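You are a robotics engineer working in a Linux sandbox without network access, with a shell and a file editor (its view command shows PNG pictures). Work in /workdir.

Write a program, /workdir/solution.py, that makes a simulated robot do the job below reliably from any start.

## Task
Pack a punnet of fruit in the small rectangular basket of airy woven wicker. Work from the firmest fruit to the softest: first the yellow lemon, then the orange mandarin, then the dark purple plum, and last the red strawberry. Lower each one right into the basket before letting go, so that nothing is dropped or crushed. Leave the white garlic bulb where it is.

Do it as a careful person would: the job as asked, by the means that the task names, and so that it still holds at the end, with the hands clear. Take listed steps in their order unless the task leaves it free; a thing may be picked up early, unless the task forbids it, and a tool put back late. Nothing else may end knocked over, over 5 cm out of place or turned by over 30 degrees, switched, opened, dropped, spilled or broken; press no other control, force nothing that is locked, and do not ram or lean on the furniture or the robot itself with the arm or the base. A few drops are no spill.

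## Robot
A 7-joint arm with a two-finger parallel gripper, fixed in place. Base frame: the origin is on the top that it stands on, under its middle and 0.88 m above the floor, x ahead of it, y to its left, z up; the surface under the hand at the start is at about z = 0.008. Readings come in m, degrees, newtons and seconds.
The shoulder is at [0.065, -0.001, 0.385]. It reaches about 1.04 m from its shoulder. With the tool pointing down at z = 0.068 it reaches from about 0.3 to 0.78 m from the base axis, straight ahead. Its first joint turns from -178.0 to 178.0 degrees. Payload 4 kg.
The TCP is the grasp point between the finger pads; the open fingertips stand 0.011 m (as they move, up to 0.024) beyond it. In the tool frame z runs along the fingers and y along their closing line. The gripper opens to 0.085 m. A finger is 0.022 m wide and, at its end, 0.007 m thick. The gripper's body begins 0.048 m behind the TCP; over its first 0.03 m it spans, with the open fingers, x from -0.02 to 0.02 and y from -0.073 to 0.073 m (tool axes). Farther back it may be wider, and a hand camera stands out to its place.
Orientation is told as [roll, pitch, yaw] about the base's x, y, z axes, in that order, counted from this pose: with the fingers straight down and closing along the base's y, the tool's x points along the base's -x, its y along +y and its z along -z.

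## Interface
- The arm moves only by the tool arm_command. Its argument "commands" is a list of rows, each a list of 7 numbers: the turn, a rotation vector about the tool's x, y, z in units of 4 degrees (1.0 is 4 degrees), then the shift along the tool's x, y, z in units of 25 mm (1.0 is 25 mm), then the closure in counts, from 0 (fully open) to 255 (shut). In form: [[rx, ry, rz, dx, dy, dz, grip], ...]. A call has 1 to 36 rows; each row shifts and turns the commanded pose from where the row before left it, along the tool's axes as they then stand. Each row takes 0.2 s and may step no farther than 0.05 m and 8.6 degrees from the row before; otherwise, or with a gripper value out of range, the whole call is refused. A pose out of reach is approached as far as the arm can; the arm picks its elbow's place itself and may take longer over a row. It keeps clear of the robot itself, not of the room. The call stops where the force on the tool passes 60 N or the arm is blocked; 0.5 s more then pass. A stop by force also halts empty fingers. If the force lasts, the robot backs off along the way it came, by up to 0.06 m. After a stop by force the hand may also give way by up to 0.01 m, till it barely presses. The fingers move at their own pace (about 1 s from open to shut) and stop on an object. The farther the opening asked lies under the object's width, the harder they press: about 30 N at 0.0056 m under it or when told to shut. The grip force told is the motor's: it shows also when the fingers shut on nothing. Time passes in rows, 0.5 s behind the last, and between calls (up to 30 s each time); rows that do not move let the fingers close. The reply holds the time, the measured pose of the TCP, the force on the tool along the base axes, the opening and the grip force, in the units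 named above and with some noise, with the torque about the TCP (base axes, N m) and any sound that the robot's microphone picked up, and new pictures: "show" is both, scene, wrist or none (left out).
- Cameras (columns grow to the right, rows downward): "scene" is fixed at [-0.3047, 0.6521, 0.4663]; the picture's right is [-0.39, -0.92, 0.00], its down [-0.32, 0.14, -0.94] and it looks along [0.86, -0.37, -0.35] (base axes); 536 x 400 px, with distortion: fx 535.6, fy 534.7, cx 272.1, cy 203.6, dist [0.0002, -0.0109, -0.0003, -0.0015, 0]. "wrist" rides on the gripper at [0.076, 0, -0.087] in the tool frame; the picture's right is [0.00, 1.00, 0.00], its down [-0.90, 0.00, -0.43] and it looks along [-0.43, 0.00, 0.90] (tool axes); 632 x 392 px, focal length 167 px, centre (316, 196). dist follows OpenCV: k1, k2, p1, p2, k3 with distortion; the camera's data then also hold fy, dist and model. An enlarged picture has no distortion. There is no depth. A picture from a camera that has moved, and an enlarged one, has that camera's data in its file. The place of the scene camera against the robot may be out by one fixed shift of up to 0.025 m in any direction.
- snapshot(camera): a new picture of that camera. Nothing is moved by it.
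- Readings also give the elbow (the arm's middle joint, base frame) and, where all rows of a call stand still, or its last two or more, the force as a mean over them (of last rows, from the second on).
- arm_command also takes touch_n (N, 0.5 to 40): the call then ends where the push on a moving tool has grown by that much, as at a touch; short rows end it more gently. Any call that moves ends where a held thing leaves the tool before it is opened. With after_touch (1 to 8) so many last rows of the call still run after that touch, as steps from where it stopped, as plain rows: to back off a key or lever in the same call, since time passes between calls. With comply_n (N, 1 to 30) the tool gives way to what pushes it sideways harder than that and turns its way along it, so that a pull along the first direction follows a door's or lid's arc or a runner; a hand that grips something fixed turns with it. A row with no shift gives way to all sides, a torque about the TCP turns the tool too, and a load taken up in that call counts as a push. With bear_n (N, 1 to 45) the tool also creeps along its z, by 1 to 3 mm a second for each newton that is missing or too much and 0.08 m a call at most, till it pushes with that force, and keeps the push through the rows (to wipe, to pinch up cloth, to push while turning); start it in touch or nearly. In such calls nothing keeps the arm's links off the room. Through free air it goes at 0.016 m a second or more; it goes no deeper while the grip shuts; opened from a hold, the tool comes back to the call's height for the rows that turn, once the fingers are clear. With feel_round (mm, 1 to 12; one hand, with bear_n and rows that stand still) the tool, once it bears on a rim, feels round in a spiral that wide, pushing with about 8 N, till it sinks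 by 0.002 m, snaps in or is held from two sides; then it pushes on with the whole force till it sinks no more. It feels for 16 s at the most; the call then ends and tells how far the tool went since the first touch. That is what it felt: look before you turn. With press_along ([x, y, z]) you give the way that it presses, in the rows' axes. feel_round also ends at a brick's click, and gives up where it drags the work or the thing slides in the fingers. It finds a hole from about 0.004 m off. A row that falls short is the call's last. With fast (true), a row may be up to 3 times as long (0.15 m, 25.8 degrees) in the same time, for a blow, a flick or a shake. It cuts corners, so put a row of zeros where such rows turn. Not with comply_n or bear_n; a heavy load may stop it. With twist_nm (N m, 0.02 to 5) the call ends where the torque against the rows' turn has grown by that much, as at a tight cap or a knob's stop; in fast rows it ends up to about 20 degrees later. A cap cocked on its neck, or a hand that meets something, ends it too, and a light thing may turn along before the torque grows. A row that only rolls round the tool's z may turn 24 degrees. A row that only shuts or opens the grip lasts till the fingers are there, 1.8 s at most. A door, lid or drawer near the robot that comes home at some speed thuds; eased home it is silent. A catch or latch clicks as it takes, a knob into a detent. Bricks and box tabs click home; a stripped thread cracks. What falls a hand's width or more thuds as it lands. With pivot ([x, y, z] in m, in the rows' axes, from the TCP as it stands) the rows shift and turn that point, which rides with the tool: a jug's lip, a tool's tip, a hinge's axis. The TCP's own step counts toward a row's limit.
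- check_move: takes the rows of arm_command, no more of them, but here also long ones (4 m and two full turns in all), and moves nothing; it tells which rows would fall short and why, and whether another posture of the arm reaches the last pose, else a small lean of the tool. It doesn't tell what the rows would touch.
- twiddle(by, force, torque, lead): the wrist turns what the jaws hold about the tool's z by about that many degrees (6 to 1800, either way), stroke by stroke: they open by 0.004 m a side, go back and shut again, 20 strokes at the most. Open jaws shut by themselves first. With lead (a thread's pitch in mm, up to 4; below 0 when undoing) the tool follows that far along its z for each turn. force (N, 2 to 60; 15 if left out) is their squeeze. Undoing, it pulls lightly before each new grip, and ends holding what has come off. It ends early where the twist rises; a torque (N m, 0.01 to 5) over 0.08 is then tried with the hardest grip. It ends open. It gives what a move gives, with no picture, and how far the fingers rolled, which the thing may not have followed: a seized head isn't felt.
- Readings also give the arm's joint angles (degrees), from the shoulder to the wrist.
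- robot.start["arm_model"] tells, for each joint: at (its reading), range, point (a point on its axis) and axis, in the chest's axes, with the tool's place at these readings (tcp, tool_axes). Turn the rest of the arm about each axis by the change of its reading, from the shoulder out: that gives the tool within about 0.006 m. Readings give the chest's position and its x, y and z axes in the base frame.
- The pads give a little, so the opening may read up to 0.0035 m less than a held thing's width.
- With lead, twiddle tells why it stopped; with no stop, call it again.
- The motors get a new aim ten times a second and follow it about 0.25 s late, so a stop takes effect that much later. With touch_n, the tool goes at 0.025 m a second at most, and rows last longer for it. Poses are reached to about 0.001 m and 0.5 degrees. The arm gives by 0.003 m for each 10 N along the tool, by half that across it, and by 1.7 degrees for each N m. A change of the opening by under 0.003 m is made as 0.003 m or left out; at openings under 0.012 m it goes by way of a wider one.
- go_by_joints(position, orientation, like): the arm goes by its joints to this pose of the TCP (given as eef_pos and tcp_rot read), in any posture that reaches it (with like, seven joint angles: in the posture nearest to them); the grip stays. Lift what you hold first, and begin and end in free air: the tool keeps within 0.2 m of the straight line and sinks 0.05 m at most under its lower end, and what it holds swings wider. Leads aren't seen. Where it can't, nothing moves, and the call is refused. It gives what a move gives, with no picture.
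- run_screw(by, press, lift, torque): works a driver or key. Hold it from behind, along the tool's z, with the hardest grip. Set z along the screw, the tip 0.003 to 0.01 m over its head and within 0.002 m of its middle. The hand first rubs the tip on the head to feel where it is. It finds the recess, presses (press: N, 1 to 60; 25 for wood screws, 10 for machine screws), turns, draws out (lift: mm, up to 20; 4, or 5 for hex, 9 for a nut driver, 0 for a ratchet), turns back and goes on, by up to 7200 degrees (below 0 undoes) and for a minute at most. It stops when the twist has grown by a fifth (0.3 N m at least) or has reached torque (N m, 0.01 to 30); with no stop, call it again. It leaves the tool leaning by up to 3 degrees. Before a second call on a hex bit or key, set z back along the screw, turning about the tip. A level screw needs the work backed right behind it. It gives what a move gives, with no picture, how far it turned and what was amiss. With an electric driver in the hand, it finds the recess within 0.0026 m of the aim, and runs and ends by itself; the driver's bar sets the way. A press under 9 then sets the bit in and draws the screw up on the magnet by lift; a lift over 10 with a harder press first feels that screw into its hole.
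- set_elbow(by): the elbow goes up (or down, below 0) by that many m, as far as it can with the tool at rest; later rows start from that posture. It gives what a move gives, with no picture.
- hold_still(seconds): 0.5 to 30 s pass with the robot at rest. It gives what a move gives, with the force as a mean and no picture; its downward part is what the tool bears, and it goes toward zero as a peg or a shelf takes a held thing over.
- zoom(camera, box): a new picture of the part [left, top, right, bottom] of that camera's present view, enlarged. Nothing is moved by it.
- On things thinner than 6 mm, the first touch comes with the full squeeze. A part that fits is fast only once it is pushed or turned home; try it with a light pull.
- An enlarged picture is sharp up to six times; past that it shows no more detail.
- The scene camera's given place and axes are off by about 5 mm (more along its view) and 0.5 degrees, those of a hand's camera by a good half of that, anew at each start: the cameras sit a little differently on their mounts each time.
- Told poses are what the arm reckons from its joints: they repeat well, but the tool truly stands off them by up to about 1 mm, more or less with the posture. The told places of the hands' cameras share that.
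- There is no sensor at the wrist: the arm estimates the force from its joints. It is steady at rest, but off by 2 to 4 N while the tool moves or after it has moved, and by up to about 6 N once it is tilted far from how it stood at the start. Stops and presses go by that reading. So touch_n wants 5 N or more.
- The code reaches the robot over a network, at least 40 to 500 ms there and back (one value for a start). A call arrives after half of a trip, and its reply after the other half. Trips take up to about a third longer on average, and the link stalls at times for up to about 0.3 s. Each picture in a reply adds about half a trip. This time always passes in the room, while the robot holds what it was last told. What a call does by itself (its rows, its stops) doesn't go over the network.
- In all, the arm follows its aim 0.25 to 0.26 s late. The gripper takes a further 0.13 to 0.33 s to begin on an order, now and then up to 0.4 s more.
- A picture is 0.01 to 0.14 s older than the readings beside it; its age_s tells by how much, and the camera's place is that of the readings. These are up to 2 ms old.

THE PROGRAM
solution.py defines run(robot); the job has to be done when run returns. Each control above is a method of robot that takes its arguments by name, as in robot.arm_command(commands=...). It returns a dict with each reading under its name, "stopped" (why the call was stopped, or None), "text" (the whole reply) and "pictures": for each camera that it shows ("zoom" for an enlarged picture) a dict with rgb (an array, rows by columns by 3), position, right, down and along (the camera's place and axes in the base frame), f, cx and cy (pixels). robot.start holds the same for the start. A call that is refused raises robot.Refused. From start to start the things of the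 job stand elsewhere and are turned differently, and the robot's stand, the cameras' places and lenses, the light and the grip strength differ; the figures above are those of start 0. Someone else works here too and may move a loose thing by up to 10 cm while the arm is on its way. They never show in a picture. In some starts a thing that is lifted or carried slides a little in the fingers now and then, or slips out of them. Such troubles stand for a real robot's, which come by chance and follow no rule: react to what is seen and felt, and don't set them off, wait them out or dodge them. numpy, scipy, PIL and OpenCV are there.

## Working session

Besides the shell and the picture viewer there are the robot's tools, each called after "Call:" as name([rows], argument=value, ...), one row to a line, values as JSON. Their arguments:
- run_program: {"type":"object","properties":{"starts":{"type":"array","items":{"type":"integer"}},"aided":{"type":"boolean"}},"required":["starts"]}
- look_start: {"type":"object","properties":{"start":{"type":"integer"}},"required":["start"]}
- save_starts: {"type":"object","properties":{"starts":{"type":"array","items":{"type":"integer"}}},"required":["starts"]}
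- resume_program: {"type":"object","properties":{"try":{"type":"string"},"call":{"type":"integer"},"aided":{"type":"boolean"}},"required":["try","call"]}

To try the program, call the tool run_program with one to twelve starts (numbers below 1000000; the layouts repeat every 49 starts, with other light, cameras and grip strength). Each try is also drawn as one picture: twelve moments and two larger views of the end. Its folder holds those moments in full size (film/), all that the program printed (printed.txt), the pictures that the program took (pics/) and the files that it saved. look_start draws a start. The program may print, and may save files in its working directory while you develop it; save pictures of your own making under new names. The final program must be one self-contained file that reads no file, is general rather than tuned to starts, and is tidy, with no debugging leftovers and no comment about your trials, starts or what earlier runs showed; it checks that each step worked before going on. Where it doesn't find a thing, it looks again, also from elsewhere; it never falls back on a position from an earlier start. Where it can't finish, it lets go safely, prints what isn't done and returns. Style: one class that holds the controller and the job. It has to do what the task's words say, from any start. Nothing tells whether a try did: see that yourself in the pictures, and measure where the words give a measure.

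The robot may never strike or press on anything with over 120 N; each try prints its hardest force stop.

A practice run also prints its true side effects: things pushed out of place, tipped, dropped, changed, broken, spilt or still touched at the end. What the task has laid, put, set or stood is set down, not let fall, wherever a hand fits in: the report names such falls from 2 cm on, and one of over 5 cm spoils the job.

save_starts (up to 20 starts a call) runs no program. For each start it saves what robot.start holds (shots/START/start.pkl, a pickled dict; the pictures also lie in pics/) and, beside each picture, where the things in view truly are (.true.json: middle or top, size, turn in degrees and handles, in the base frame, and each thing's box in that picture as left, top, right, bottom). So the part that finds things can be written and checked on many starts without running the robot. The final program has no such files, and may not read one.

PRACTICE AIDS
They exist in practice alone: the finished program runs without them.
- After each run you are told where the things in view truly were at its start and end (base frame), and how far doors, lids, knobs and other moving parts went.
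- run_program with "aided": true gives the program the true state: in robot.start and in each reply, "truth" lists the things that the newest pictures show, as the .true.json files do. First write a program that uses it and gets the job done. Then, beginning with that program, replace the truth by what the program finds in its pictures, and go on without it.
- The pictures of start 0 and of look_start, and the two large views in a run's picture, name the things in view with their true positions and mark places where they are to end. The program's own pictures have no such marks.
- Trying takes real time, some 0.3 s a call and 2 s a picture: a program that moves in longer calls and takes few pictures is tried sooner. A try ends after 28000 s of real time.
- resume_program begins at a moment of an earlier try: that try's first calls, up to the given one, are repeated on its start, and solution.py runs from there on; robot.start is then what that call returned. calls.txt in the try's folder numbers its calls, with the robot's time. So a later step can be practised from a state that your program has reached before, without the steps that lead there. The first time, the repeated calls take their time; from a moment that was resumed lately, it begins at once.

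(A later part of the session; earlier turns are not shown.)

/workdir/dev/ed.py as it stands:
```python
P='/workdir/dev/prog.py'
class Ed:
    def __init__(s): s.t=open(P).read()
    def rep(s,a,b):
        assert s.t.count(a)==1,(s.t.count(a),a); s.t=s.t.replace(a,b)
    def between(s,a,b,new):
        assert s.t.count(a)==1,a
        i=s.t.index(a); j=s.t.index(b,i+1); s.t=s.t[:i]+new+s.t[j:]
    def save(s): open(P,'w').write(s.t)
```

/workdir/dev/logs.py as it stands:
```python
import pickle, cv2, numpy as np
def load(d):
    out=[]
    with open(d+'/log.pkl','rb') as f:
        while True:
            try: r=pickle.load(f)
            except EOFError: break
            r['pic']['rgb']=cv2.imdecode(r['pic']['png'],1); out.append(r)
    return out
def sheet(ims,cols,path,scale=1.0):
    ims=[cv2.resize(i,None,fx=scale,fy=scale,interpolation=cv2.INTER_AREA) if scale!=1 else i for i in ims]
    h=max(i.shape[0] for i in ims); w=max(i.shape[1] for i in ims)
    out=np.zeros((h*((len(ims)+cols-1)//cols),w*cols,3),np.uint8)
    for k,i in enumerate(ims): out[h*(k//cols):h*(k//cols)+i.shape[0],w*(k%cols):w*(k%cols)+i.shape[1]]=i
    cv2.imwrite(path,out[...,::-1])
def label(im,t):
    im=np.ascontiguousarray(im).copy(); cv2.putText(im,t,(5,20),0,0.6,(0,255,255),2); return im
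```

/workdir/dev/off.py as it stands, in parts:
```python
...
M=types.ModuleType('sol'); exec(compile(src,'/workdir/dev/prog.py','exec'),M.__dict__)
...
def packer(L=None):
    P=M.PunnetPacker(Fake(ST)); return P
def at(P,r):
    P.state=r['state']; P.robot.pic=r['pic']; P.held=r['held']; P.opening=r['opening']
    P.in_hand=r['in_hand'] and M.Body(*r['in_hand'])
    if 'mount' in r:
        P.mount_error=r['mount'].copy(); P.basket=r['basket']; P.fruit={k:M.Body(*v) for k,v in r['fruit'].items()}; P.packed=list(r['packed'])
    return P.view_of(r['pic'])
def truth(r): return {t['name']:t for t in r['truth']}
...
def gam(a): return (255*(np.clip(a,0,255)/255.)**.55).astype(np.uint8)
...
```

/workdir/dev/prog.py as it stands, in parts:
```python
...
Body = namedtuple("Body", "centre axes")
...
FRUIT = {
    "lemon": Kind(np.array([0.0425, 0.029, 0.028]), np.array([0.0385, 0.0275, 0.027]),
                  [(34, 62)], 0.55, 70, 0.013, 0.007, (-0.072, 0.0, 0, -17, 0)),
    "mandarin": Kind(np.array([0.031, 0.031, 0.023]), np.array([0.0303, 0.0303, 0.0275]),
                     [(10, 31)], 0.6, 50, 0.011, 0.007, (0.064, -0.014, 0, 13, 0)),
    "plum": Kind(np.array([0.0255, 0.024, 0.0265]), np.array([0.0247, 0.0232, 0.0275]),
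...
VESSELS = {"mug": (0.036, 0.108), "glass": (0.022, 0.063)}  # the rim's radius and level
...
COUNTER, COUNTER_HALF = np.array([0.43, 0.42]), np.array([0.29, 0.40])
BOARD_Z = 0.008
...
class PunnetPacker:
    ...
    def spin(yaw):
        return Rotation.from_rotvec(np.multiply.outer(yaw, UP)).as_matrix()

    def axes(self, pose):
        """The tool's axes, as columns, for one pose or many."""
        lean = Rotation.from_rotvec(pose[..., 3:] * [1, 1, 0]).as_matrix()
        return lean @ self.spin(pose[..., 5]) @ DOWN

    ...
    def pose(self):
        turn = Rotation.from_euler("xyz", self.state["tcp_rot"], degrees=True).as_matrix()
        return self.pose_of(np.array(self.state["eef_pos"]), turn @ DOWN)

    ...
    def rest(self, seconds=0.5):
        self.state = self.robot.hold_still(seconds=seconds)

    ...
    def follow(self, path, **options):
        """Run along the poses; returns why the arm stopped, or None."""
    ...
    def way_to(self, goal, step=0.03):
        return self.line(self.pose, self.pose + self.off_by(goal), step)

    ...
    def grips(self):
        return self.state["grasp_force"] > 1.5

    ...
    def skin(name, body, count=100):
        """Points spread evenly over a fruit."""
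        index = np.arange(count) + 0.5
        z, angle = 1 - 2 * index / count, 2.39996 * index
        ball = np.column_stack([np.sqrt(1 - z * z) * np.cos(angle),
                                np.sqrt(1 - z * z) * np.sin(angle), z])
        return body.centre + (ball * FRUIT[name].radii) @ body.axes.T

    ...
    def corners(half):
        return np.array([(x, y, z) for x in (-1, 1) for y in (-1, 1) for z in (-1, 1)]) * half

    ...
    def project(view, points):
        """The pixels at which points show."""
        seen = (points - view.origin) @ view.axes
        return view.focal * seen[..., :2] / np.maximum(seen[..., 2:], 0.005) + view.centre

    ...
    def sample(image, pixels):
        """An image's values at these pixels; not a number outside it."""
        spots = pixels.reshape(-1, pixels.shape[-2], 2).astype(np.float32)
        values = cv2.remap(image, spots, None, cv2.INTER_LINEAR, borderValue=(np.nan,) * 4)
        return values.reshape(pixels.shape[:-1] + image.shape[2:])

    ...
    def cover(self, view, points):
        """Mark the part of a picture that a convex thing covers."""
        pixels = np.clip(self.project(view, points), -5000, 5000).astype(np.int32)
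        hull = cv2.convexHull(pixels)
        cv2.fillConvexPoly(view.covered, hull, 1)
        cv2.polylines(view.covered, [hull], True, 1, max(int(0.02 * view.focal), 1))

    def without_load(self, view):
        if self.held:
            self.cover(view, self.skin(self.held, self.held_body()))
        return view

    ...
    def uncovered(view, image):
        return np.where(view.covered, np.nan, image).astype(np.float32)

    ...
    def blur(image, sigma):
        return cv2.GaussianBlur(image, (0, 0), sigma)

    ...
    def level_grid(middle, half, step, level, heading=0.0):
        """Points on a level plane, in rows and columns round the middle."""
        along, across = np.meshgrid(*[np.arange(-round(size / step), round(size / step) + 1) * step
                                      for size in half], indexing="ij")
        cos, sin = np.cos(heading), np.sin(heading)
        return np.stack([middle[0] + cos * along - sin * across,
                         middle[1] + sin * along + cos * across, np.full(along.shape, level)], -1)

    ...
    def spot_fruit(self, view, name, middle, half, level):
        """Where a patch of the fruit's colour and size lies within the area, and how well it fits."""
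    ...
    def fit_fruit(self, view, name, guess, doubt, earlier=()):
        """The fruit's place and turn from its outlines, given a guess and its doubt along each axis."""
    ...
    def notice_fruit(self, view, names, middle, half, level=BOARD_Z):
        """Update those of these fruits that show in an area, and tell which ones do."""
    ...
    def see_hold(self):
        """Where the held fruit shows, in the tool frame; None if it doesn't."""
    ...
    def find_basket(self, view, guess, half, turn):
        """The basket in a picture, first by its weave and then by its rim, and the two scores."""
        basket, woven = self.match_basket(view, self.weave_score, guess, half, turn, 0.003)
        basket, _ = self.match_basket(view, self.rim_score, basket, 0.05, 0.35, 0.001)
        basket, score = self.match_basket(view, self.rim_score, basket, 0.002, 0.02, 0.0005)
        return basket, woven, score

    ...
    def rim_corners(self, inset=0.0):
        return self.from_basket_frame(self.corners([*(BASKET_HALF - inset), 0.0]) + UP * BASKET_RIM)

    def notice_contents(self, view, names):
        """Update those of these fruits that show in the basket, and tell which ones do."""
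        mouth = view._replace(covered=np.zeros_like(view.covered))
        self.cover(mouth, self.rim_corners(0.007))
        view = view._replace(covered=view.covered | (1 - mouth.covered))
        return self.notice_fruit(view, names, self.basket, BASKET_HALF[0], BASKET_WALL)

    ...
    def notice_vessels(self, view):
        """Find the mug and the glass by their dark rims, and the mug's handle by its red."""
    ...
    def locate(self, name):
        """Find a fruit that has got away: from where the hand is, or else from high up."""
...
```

```bash
cd /workdir; grep '##' runs/030_start153/trace.txt | grep -v 'hold\|room' | cut -c1-330 | tail -12; tail -12 runs/030_start153/trace.txt | cut -c1-140; cat > dev/y11.py <<'E'
from off import *
L=load('/workdir/runs/030_start153'); last=None; ims=[]
for k,r in enumerate(L):
    f=r['fruit'].get('strawberry'); f=f and np.round(f[0],3).tolist()
    if f!=last: print(k,r['tag'],f,'prev',L[k-1]['tag']); ims.append(gam(L[k-1]['pic']['rgb']))
    last=f
sheet(ims[-2:],2,'/workdir/pics/a.png')
E
cd dev; python3 y11.py
```

```text
   ## look plum 0.6 [-0.7, 1.2, -0.3] -30
   ## look plum 0.5 [-0.7, 1.3, -0.0] -27
   ## squeeze plum 48.8 0.044 6.6
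   ## DROP plum carry
   ## look plum 1.9 [3.3, -1.2, 4.7] 26
   ## look plum 2.7 [2.4, -0.9, 4.8] 48
   ## look plum 0.8 [2.4, -1.0, 5.1] 52
   ## look plum 0.8 [2.1, -1.3, 5.4] 75
   ## look plum 1.5 [2.2, -1.6, 5.4] 87
   ## squeeze plum 49.7 0.0467 18.0
   ## basket [0.3, 2.0] {'lemon': [1.4, 1.6, 0.0], 'mandarin': [-0.4, 1.8, 0.0]}
   ## basket [0.3, 2.0] {'lemon': [1.4, 1.4, 0.0], 'mandarin': [-0.5, 1.7, 0.1], 'plum': [0.6, -1.6, 4.5]}
151 zoom {'camera': 'wrist', 'box': [78, 15, 541, 266]}
152 zoom {'camera': 'wrist', 'box': [208, 149, 395, 323]}
   ## hold plum 0.0 [-0.1, -3.4, 5.1] 17.8
153 285.9 arm_ (15, 128.0) {'touch_n': 6.0} [0.5317, 0.1677, 0.0503] [0.4, -7.5, 69.5] j7 -64.8 F [0.5, 0.9, 0.6] w 0.0467 17.2 []
154 288.1 arm_ (6, 128.0) {'touch_n': 6.0} [0.5328, 0.1692, 0.0402] [0.4, -7.5, 69.5] j7 -64.8 F [1.0, 0.9, 2.0] w 0.0467 17.2 []
155 289.6 arm_ (1, 95) {} [0.5324, 0.169, 0.0395] [0.7, -7.9, 69.5] j7 -64.4 F [0.8, 1.1, 0.9] w 0.0537 0.0 ['mean force: [0.84, 1.03, 1.6]'
156 291.4 arm_ (4, 95.0) {} [0.5317, 0.1651, 0.0692] [0.6, -7.8, 69.5] j7 -64.5 F [0.3, 1.6, -1.0] w 0.0537 0.0 []
157 292.9 arm_ (3, 95.0) {} [0.5297, 0.1593, 0.1128] [0.9, -7.6, 69.4] j7 -65.3 F [0.2, 1.9, -0.7] w 0.0537 0.0 []
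158 294.5 arm_ (3, 95.0) {} [0.5464, 0.2237, 0.1558] [-0.3, 0.1, 80.7] j7 -74.3 F [1.1, 0.1, 0.1] w 0.0537 0.1 []
159 zoom {'camera': 'wrist', 'box': [101, 0, 530, 197]}
   ## basket [0.3, 2.0] {'lemon': [1.4, 1.4, 0.0], 'mandarin': [-0.5, 1.7, 0.1], 'plum': [0.6, -1.6, 4.5]}
160 306.2 arm_ (7, 95.0) {} [0.4499, 0.3704, 0.2] [-0.1, 0.1, 80.6] j7 -94.7 F [0.3, 0.9, -0.6] w 0.0537 0.1 []
2 aim [0.254, 0.454, 0.021] prev survey
9 aim [0.607, 0.395, 0.022] prev locate
37 look_at_fruit [0.254, 0.455, 0.021] prev aim
43 aim [0.604, 0.394, 0.022] prev locate
```

View /workdir/pics/a.png

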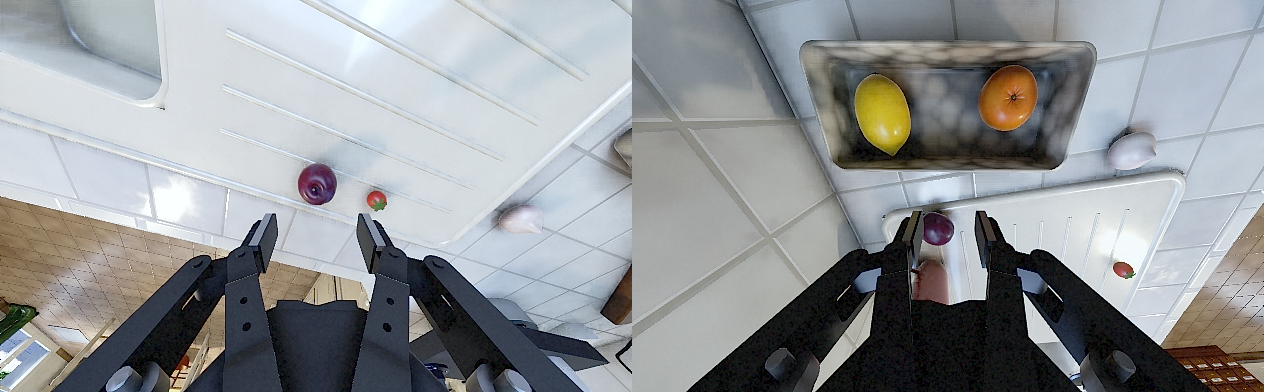

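```bash
cd /workdir; cat > dev/e7.py <<'E'
import sys; sys.path.insert(0,'dev')
from ed import Ed
e=Ed()
e.between('''        core = (self.skin(self.held, body) + body.centre) / 2''','''    def track_slide''','''        return (body.centre - self.pose[:3]) @ self.axes(self.pose) if sharpness > 0.3 else None

''')
e.rep('''        """Make sure that the fruit is still in the hand, by feel or else by sight."""
        if not self.grips() and self.see_hold() is None:
''','''        """Make sure that the fruit is still in the hand; if not, let it come to rest."""
        if not self.grips():
''')
e.between('''    def notice_loose(self, view, middle, half):''','''    def locate(''','')
e.rep('''            for post in self.posts.values():
                self.cover(view, self.corners([post.radius, post.radius, 0.0]) + [*post.centre, post.top])

''','''
    def notice_loose(self, view, middle, half, but=()):
        """Update the fruits that show on the counter within an area, and tell which ones do."""
        self.cover(view, self.rim_corners())
        ring = self.spin(np.arange(12) * np.pi / 6)[..., 0]
        for post in self.posts.values():
            self.cover(view, np.vstack([post.radius * ring + [*post.centre, level]
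                                        for level in (BOARD_Z, post.top)]))
        names = [name for name in FRUIT if name not in (*self.packed, self.held, *but)]
        return self.notice_fruit(view, names, middle, half)

''')
e.between('''            self.cover(view, self.rim_corners())
            if not any(shift):''','''            if not missing:''','''            if not any(shift):
                self.notice_vessels(view)
            missing -= {*inside, *self.notice_loose(view, COUNTER, COUNTER_HALF, inside)}
''')
e.rep('''        """Find the mug and the glass by their dark rims, and the mug's handle by its red."""
''','''        """Find the mug and the glass by their dark rims, and the mug's handle by its red."""
        self.cover(view, self.rim_corners())
''')
e.rep('''        seen = self.notice_contents(view, self.packed + [name]) + self.notice_loose(view, self.pose, 0.2)
        if name not in seen:
''','''        inside = self.notice_contents(view, self.packed + [name])
        if name not in inside + self.notice_loose(view, self.pose, 0.2, inside):
''')
e.rep('''        body = self.fruit[name]
        headings =''','''        body = self.fruit.pop(name)
        headings =''')
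e.rep('''            del self.fruit[name]
            self.follow(self.way_to(self.pose + [*0.04''','''            self.follow(self.way_to(self.pose + [*0.04''')
e.save()
E
python3 dev/e7.py; sed -n '/def notice_vessels/,/def prepare/p' dev/prog.py
cat > dev/y12.py <<'E'
from off import *
from multiprocessing import Pool
def job(d):
    L=load(d); P=packer(); out=[]; first=True
    for r in L:
        if r['tag'] not in ('survey','aim','pick','locate'): continue
        v=P.without_load(at(P,r)); T=truth(r)
        if r['tag']=='survey':
            b,w,s=P.find_basket(v,np.r_[M.COUNTER,0],M.COUNTER_HALF,np.pi/2)
            if P.basket is None: P.basket=b
            if first: P.notice_vessels(v); first=False
            if len(P.posts)<3: out.append(('posts',list(P.posts)))
            seen=P.notice_loose(v,M.COUNTER,M.COUNTER_HALF)
        else: seen=P.notice_loose(v,P.pose,0.2)
        for n in seen:
            if T and (n not in T or np.linalg.norm(P.fruit[n].centre-T[n]['centre'])>0.015): out.append((r['tag'],n,(P.fruit[n].centre*1000).round().tolist(),n in T and T[n]['centre']))
        if r is [q for q in L if q['tag']=='survey'][0] and len(seen)<4: out.append(('first survey saw',seen))
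    return d[-12:],out
with Pool(2) as p:
    for d,o in p.imap(job,sorted(glob.glob('/workdir/runs/02[3-9]_*')+glob.glob('/workdir/runs/03*'))):
        if o: print(d,o[:4])
E
cd dev; time python3 y12.py
```

```text
    def notice_vessels(self, view):
        """Find the mug and the glass by their dark rims, and the mug's handle by its red."""
        self.cover(view, self.rim_corners())
        for name, (radius, top) in VESSELS.items():
            grid = self.level_grid(COUNTER, COUNTER_HALF, 0.001, top)
            pixels = self.project(view, grid)
            flat = self.sample(self.uncovered(view, np.log(view.rgb.min(2) + 12)), pixels)
            flat = np.nan_to_num(flat, nan=np.nanmedian(flat))
            line = np.tanh(cv2.morphologyEx(flat, cv2.MORPH_BLACKHAT, np.ones((9, 9))) / 0.5)
            ring = np.abs(np.hypot(*np.mgrid[-50:51, -50:51]) - 1000 * radius + 1.5) < 1.5
            score = cv2.filter2D(line, -1, ring.astype(np.float32) / ring.sum())
            centre = grid[np.unravel_index(np.argmax(score), score.shape)][:2]
            if score.max() < 0.48:
                continue
            self.posts[name] = Post(centre, radius + 0.003, top + 0.002)
            offsets = grid[..., :2] - centre
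            red = self.sample(self.colour_map(view, "strawberry"), pixels) > 0.5
            handle = red & (np.abs(np.linalg.norm(offsets, axis=-1) - radius - 0.018) < 0.012)
            if name == "mug" and handle.sum() > 30:
                way = self.unit(np.median(offsets[handle], axis=0))
                self.posts["handle"] = Post(centre + (radius + 0.018) * way, 0.019, top)

    def notice_loose(self, view, middle, half, but=()):
        """Update the fruits that show on the counter within an area, and tell which ones do."""
        self.cover(view, self.rim_corners())
        ring = self.spin(np.arange(12) * np.pi / 6)[..., 0]
        for post in self.posts.values():
            self.cover(view, np.vstack([post.radius * ring + [*post.centre, level]
                                        for level in (BOARD_Z, post.top)]))
        names = [name for name in FRUIT if name not in (*self.packed, self.held, *but)]
        return self.notice_fruit(view, names, middle, half)

    def survey(self, wanted):
        """Look over the counter, from place after place till the basket and these fruits are seen."""
        missing = {"basket", *wanted}
        for shift in SURVEY_SHIFTS:
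            self.travel(SURVEY + [*shift, 0.0, 0.0, 0.0])
            counter = self.corners([*COUNTER_HALF + [0.0, 0.08], 0.0]) + [*COUNTER - [0.0, 0.08], 0.03]
            view = self.without_load(self.photograph(counter))
            basket, woven, rim = self.find_basket(view, np.r_[COUNTER, 0], COUNTER_HALF, np.pi / 2)
            if "basket" in missing and woven > 0.41 and rim > 0.18:
                self.set_basket(basket)
                missing.remove("basket")
            if self.basket is None:
                continue
            unheld = [name for name in FRUIT if name != self.held]
            inside = self.notice_contents(view, unheld) if self.taken_from is not None else []
            if not any(shift):
                self.notice_vessels(view)
            missing -= {*inside, *self.notice_loose(view, COUNTER, COUNTER_HALF, inside)}
            if not missing:
                break
        return missing

    # ------------------------------------------------------------------ the job

    def prepare(self):
/024_start50 [('posts', ['mug', 'glass'])]
/024_start52 [('posts', ['mug', 'glass']), ('first survey saw', ['lemon', 'plum', 'strawberry']), ('posts', ['mug', 'glass'])]
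/024_start59 [('posts', ['mug', 'glass'])]
/024_start65 [('posts', ['mug', 'glass']), ('posts', ['mug', 'glass'])]
025_start102 [('posts', ['mug', 'glass']), ('first survey saw', ['lemon', 'mandarin', 'plum']), ('posts', ['mug', 'glass']), ('posts', ['mug', 'glass'])]
/025_start57 [('posts', ['mug'])]
/025_start67 [('posts', ['mug', 'glass']), ('posts', ['mug', 'glass'])]
/025_start98 [('posts', ['mug'])]
/025_start99 [('posts', ['mug', 'glass'])]
26_start1000 [('posts', ['mug', 'glass'])]
26_start3001 [('posts', ['mug', 'glass'])]
26_start5010 [('posts', ['mug', 'glass']), ('first survey saw', ['lemon', 'plum', 'strawberry']), ('posts', ['mug', 'glass'])]
26_start6035 [('posts', ['mug', 'glass'])]
/026_start66 [('posts', ['mug', 'glass'])]
26_start7020 [('posts', ['mug', 'glass'])]
26_start8001 [('posts', ['mug', 'glass'])]
027_start149 [('posts', ['mug', 'glass']), ('first survey saw', ['lemon', 'plum', 'strawberry']), ('posts', ['mug', 'glass'])]
027_start150 [('posts', ['mug', 'glass']), ('first survey saw', ['lemon', 'plum', 'strawberry']), ('posts', ['mug', 'glass'])]
027_start151 [('posts', ['mug', 'glass']), ('first survey saw', ['lemon', 'mandarin', 'plum']), ('posts', ['mug', 'glass']), ('posts', ['mug', 'glass'])]
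028_start154 [('posts', ['mug', 'glass']), ('posts', ['mug', 'glass']), ('posts', ['mug', 'glass']), ('posts', ['mug', 'glass'])]
029_start154 [('posts', ['mug', 'glass'])]
029_start162 [('posts', ['mug', 'glass']), ('posts', ['mug', 'glass']), ('posts', ['mug', 'glass']), ('posts', ['mug', 'glass'])]
030_start162 [('posts', ['mug', 'glass']), ('posts', ['mug', 'glass'])]
real	2m32.571s
user	4m57.392s
sys	0m1.915s
```

```bash
cd /workdir; cat > dev/y13.py <<'E'
from off import *
np.set_printoptions(precision=2)
ims=[];ims2=[]
for d,n in (('024_start52','mandarin'),('026_start5010','mandarin'),('027_start149','mandarin'),('027_start150','mandarin'),('025_start102','strawberry'),('027_start151','strawberry'),('025_start57','plum'),('025_start98','plum')):
    L=load('/workdir/runs/'+d); P=packer(); r=[q for q in L if q['tag']=='survey'][0]; v=at(P,r)
    c=[q for q in L if q['tag']=='look_at_fruit' and len(q['packed'])==list(M.FRUIT).index(n)][0]['fruit'][n][0]
    px=P.project(v,c).round().astype(int)
    crop=r['pic']['rgb'][px[1]-25:px[1]+25,px[0]-25:px[0]+25]
    ims.append(cv2.resize(crop,(190,190),interpolation=cv2.INTER_NEAREST))
    ce,col=P.spot_fruit(v,n,c,0.03,0.008)
    sh=max(P.fit_fruit(v,n,M.Body(ce,P.spin(h)),M.RESTING)[2] for h in np.radians([0,60,120]))
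    ce2,col2=P.spot_fruit(v,n,M.COUNTER,M.COUNTER_HALF,0.008)
    hsv=cv2.cvtColor(P.blur(v.rgb,1.0),cv2.COLOR_RGB2HSV)[px[1]-4:px[1]+5,px[0]-4:px[0]+5].reshape(-1,3)
    print(d,n,'colour %.2f sharp %.2f'%(col,sh),'best anywhere',ce2[:2],'%.2f'%col2,'hsv',np.median(hsv,0))
    px=P.project(v,np.array([0.615,0.43,0.08])).round().astype(int)
    ims2.append(cv2.resize(r['pic']['rgb'][max(px[1]-55,0):px[1]+55,px[0]-55:px[0]+55],(190,190),interpolation=cv2.INTER_NEAREST))
sheet(ims+ims2,8,'/workdir/pics/a.png')
E
cd dev; python3 y13.py
```

```text
024_start52 mandarin colour 0.87 sharp 0.99 best anywhere [0.58 0.67] 0.87 hsv [ 16.49   0.76 183.62]
026_start5010 mandarin colour 0.79 sharp 0.99 best anywhere [0.47 0.62] 0.79 hsv [ 19.26   0.78 182.16]
027_start149 mandarin colour 0.78 sharp 0.99 best anywhere [0.43 0.61] 0.78 hsv [ 18.36   0.72 183.81]
027_start150 mandarin colour 0.87 sharp 1.00 best anywhere [0.58 0.67] 0.87 hsv [ 15.59   0.78 176.9 ]
025_start102 strawberry colour 0.08 sharp 0.94 best anywhere [0.41 0.35] 0.08 hsv [21.8   0.57 77.53]
027_start151 strawberry colour 0.20 sharp 0.98 best anywhere [0.41 0.35] 0.20 hsv [24.23  0.62 87.26]
025_start57 plum colour 0.69 sharp 0.93 best anywhere [0.42 0.49] 0.70 hsv [305.75   0.56  45.05]
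025_start98 plum colour 0.76 sharp 0.95 best anywhere [0.29 0.55] 0.76 hsv [308.47   0.52  50.52]
```

View /workdir/pics/a.png

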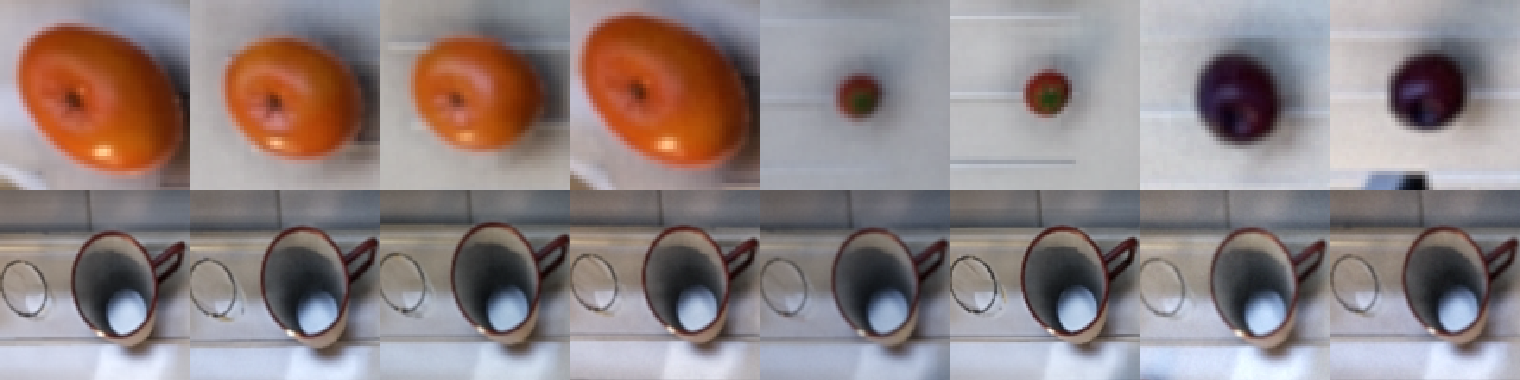

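```bash
cd /workdir; for d in 024_start52 026_start5010 027_start149 027_start150 025_start57 025_start98; do grep -m1 '## survey' runs/$d/trace.txt | sed 's/Post(centre=array//g; s/radius=[0-9.]*, //g' | cut -c1-250; grep -c "survey" runs/$d/trace.txt; done; cat > dev/y14.py <<'E'
from off import *
np.set_printoptions(precision=3)
S=[];H=[]
for d in sorted(glob.glob('/workdir/runs/02[3-9]_*')):
    L=load(d); P=packer(); r=[q for q in L if q['tag']=='survey'][0]; view=at(P,r); row=[]
    for name,(radius,top) in M.VESSELS.items():
        grid=P.level_grid(M.COUNTER,M.COUNTER_HALF,0.001,top); pixels=P.project(view,grid)
        true={'mug':[0.609,0.409],'glass':[0.62,0.5]}[name]; near=np.linalg.norm(grid[...,:2]-true,axis=-1)<0.012
        for chan in (view.rgb.min(2),view.rgb.max(2),view.rgb.mean(2)):
            flat=P.sample(P.uncovered(view,np.log(chan+12)),pixels); flat=np.nan_to_num(flat,nan=np.nanmedian(flat))
            line=np.tanh(cv2.morphologyEx(flat,cv2.MORPH_BLACKHAT,np.ones((9,9)))/0.5)
            ring=np.abs(np.hypot(*np.mgrid[-50:51,-50:51])-1000*radius+1.5)<1.5
            score=cv2.filter2D(line,-1,ring.astype(np.float32)/ring.sum())
            far=(np.linalg.norm(grid[...,:2]-[0.609,0.409],axis=-1)>0.06)&(np.linalg.norm(grid[...,:2]-[0.62,0.5],axis=-1)>0.03)&(grid[...,1]>0.28)
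            row+=[score[near].max(),score[far].max(),score[near].max()-score[far].max()]
        if name=='mug':
            hue,sat,val=cv2.split(cv2.cvtColor(view.rgb,cv2.COLOR_RGB2HSV))
            off=grid[...,:2]-true; zone=np.abs(np.linalg.norm(off,axis=-1)-radius-0.018)<0.012
            red=P.sample(np.log(view.rgb[...,0]+12)-np.log(view.rgb[...,1]+12),pixels)
            a=np.degrees(np.arctan2(off[...,1],off[...,0])); h=zone&(np.abs(a+62)<14)
            H.append([(red[h]>t).sum() for t in (.25,.4)]+[(red[zone&~h]>t).sum() for t in (.25,.4)])
    S.append(row)
S=np.array(S); print('min',S.min(0).reshape(2,3,3)); print('max',S.max(0).reshape(2,3,3)); H=np.array(H); print(H.min(0),H.max(0))
E
cd dev; python3 y14.py
```

```text
   ## survey set() [ 0.52767478  0.17032305 -0.48359878] {'mug': ([0.608, 0.409]), top=0.11), 'glass': ([0.576, 0.659]), top=0.065)} {'lemon': [-0.9, -1.6, -0.1], 'plum': [-2.4, 0.5, -0.5], 'strawberry': [-1.9, 0.3, 0.5], 'mandarin': [-1.1, 0.8, -0.0
1
   ## survey set() [ 0.662995    0.11949998 -1.56079633] {'mug': ([0.609, 0.409]), top=0.11), 'glass': ([0.48 , 0.613]), top=0.065)} {'lemon': None, 'plum': None, 'strawberry': None, 'mandarin': None}
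1
   ## survey set() [0.54229701 0.14307122 0.09979983] {'mug': ([0.611, 0.409]), top=0.11), 'glass': ([0.437, 0.602]), top=0.065)} {'lemon': [2.2, 2.5, -0.0], 'plum': [1.1, 0.9, -0.5], 'strawberry': [0.8, 0.2, 0.5], 'mandarin': [1.3, 1.0, -0.0]}
1
   ## survey set() [ 0.5300538   0.1695028  -0.48359878] {'mug': ([0.611, 0.409]), top=0.11), 'glass': ([0.58 , 0.659]), top=0.065)} {'lemon': [1.8, -2.1, -0.1], 'plum': [1.0, 0.6, -0.5], 'strawberry': [1.2, 1.2, 0.5], 'mandarin': [2.7, 0.3, -0.0]}
1
   ## survey set() [0.53515799 0.16560641 0.3391993 ] {'mug': ([0.608, 0.41 ]), top=0.11)} {'lemon': [-1.5, 2.0, -0.0], 'mandarin': [-3.1, 1.0, -0.0], 'plum': [-2.5, 0.7, -0.5], 'strawberry': [-2.5, 1.1, 0.5]}
1
   ## survey set() [0.56482493 0.17163442 0.40899913] {'mug': ([0.61 , 0.409]), top=0.11)} {'lemon': [-0.7, 2.6, -0.0], 'mandarin': [1.3, 0.8, -0.0], 'plum': [0.9, 1.0, -0.5], 'strawberry': [0.6, 0.2, 0.5]}
1
min [[[ 0.53   0.225  0.286]
  [ 0.373  0.19   0.14 ]
  [ 0.467  0.209  0.246]]

 [[ 0.408  0.363 -0.052]
  [ 0.399  0.283  0.11 ]
  [ 0.405  0.298  0.102]]]
max [[[0.935 0.348 0.61 ]
  [0.761 0.303 0.467]
  [0.892 0.321 0.57 ]]

 [[0.879 0.662 0.325]
  [0.87  0.597 0.361]
  [0.875 0.622 0.349]]]
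[97 60  5  0] [225 183 107  64]
```

```bash
cd /workdir; ls; ls dev | head -100; wc -l dev/prog.py
```

```text
dev
pics
runs
shots
solution.py
start0
base.py
build.py
core.py
core_aided.py
counter
e1.py
e2.py
e3.py
e4.py
e5.py
e6.py
e7.py
ed.py
errs
fault.py
faults.json
hood.py
kin.py
layout.py
logs.py
mont.py
off.py
probe.py
prog.py
prog_v1.py
prog_v2.py
prog_v3.py
prog_v4.py
trace.py
tri.py
v0.py
vision.py
vision_old.py
vision_truth.py
x1.py
x10.py
x11.py
x12.py
x13.py
x14.py
x15.py
x16.py
x2.py
x3.py
x4.py
x5.py
x6.py
x7.py
x8.py
x9.py
y1.py
y10.py
y11.py
y12.py
y13.py
y14.py
y2.py
y3.py
y4.py
y5.py
y6.py
y7.py
y8.py
y9.py
1230 dev/prog.py
```

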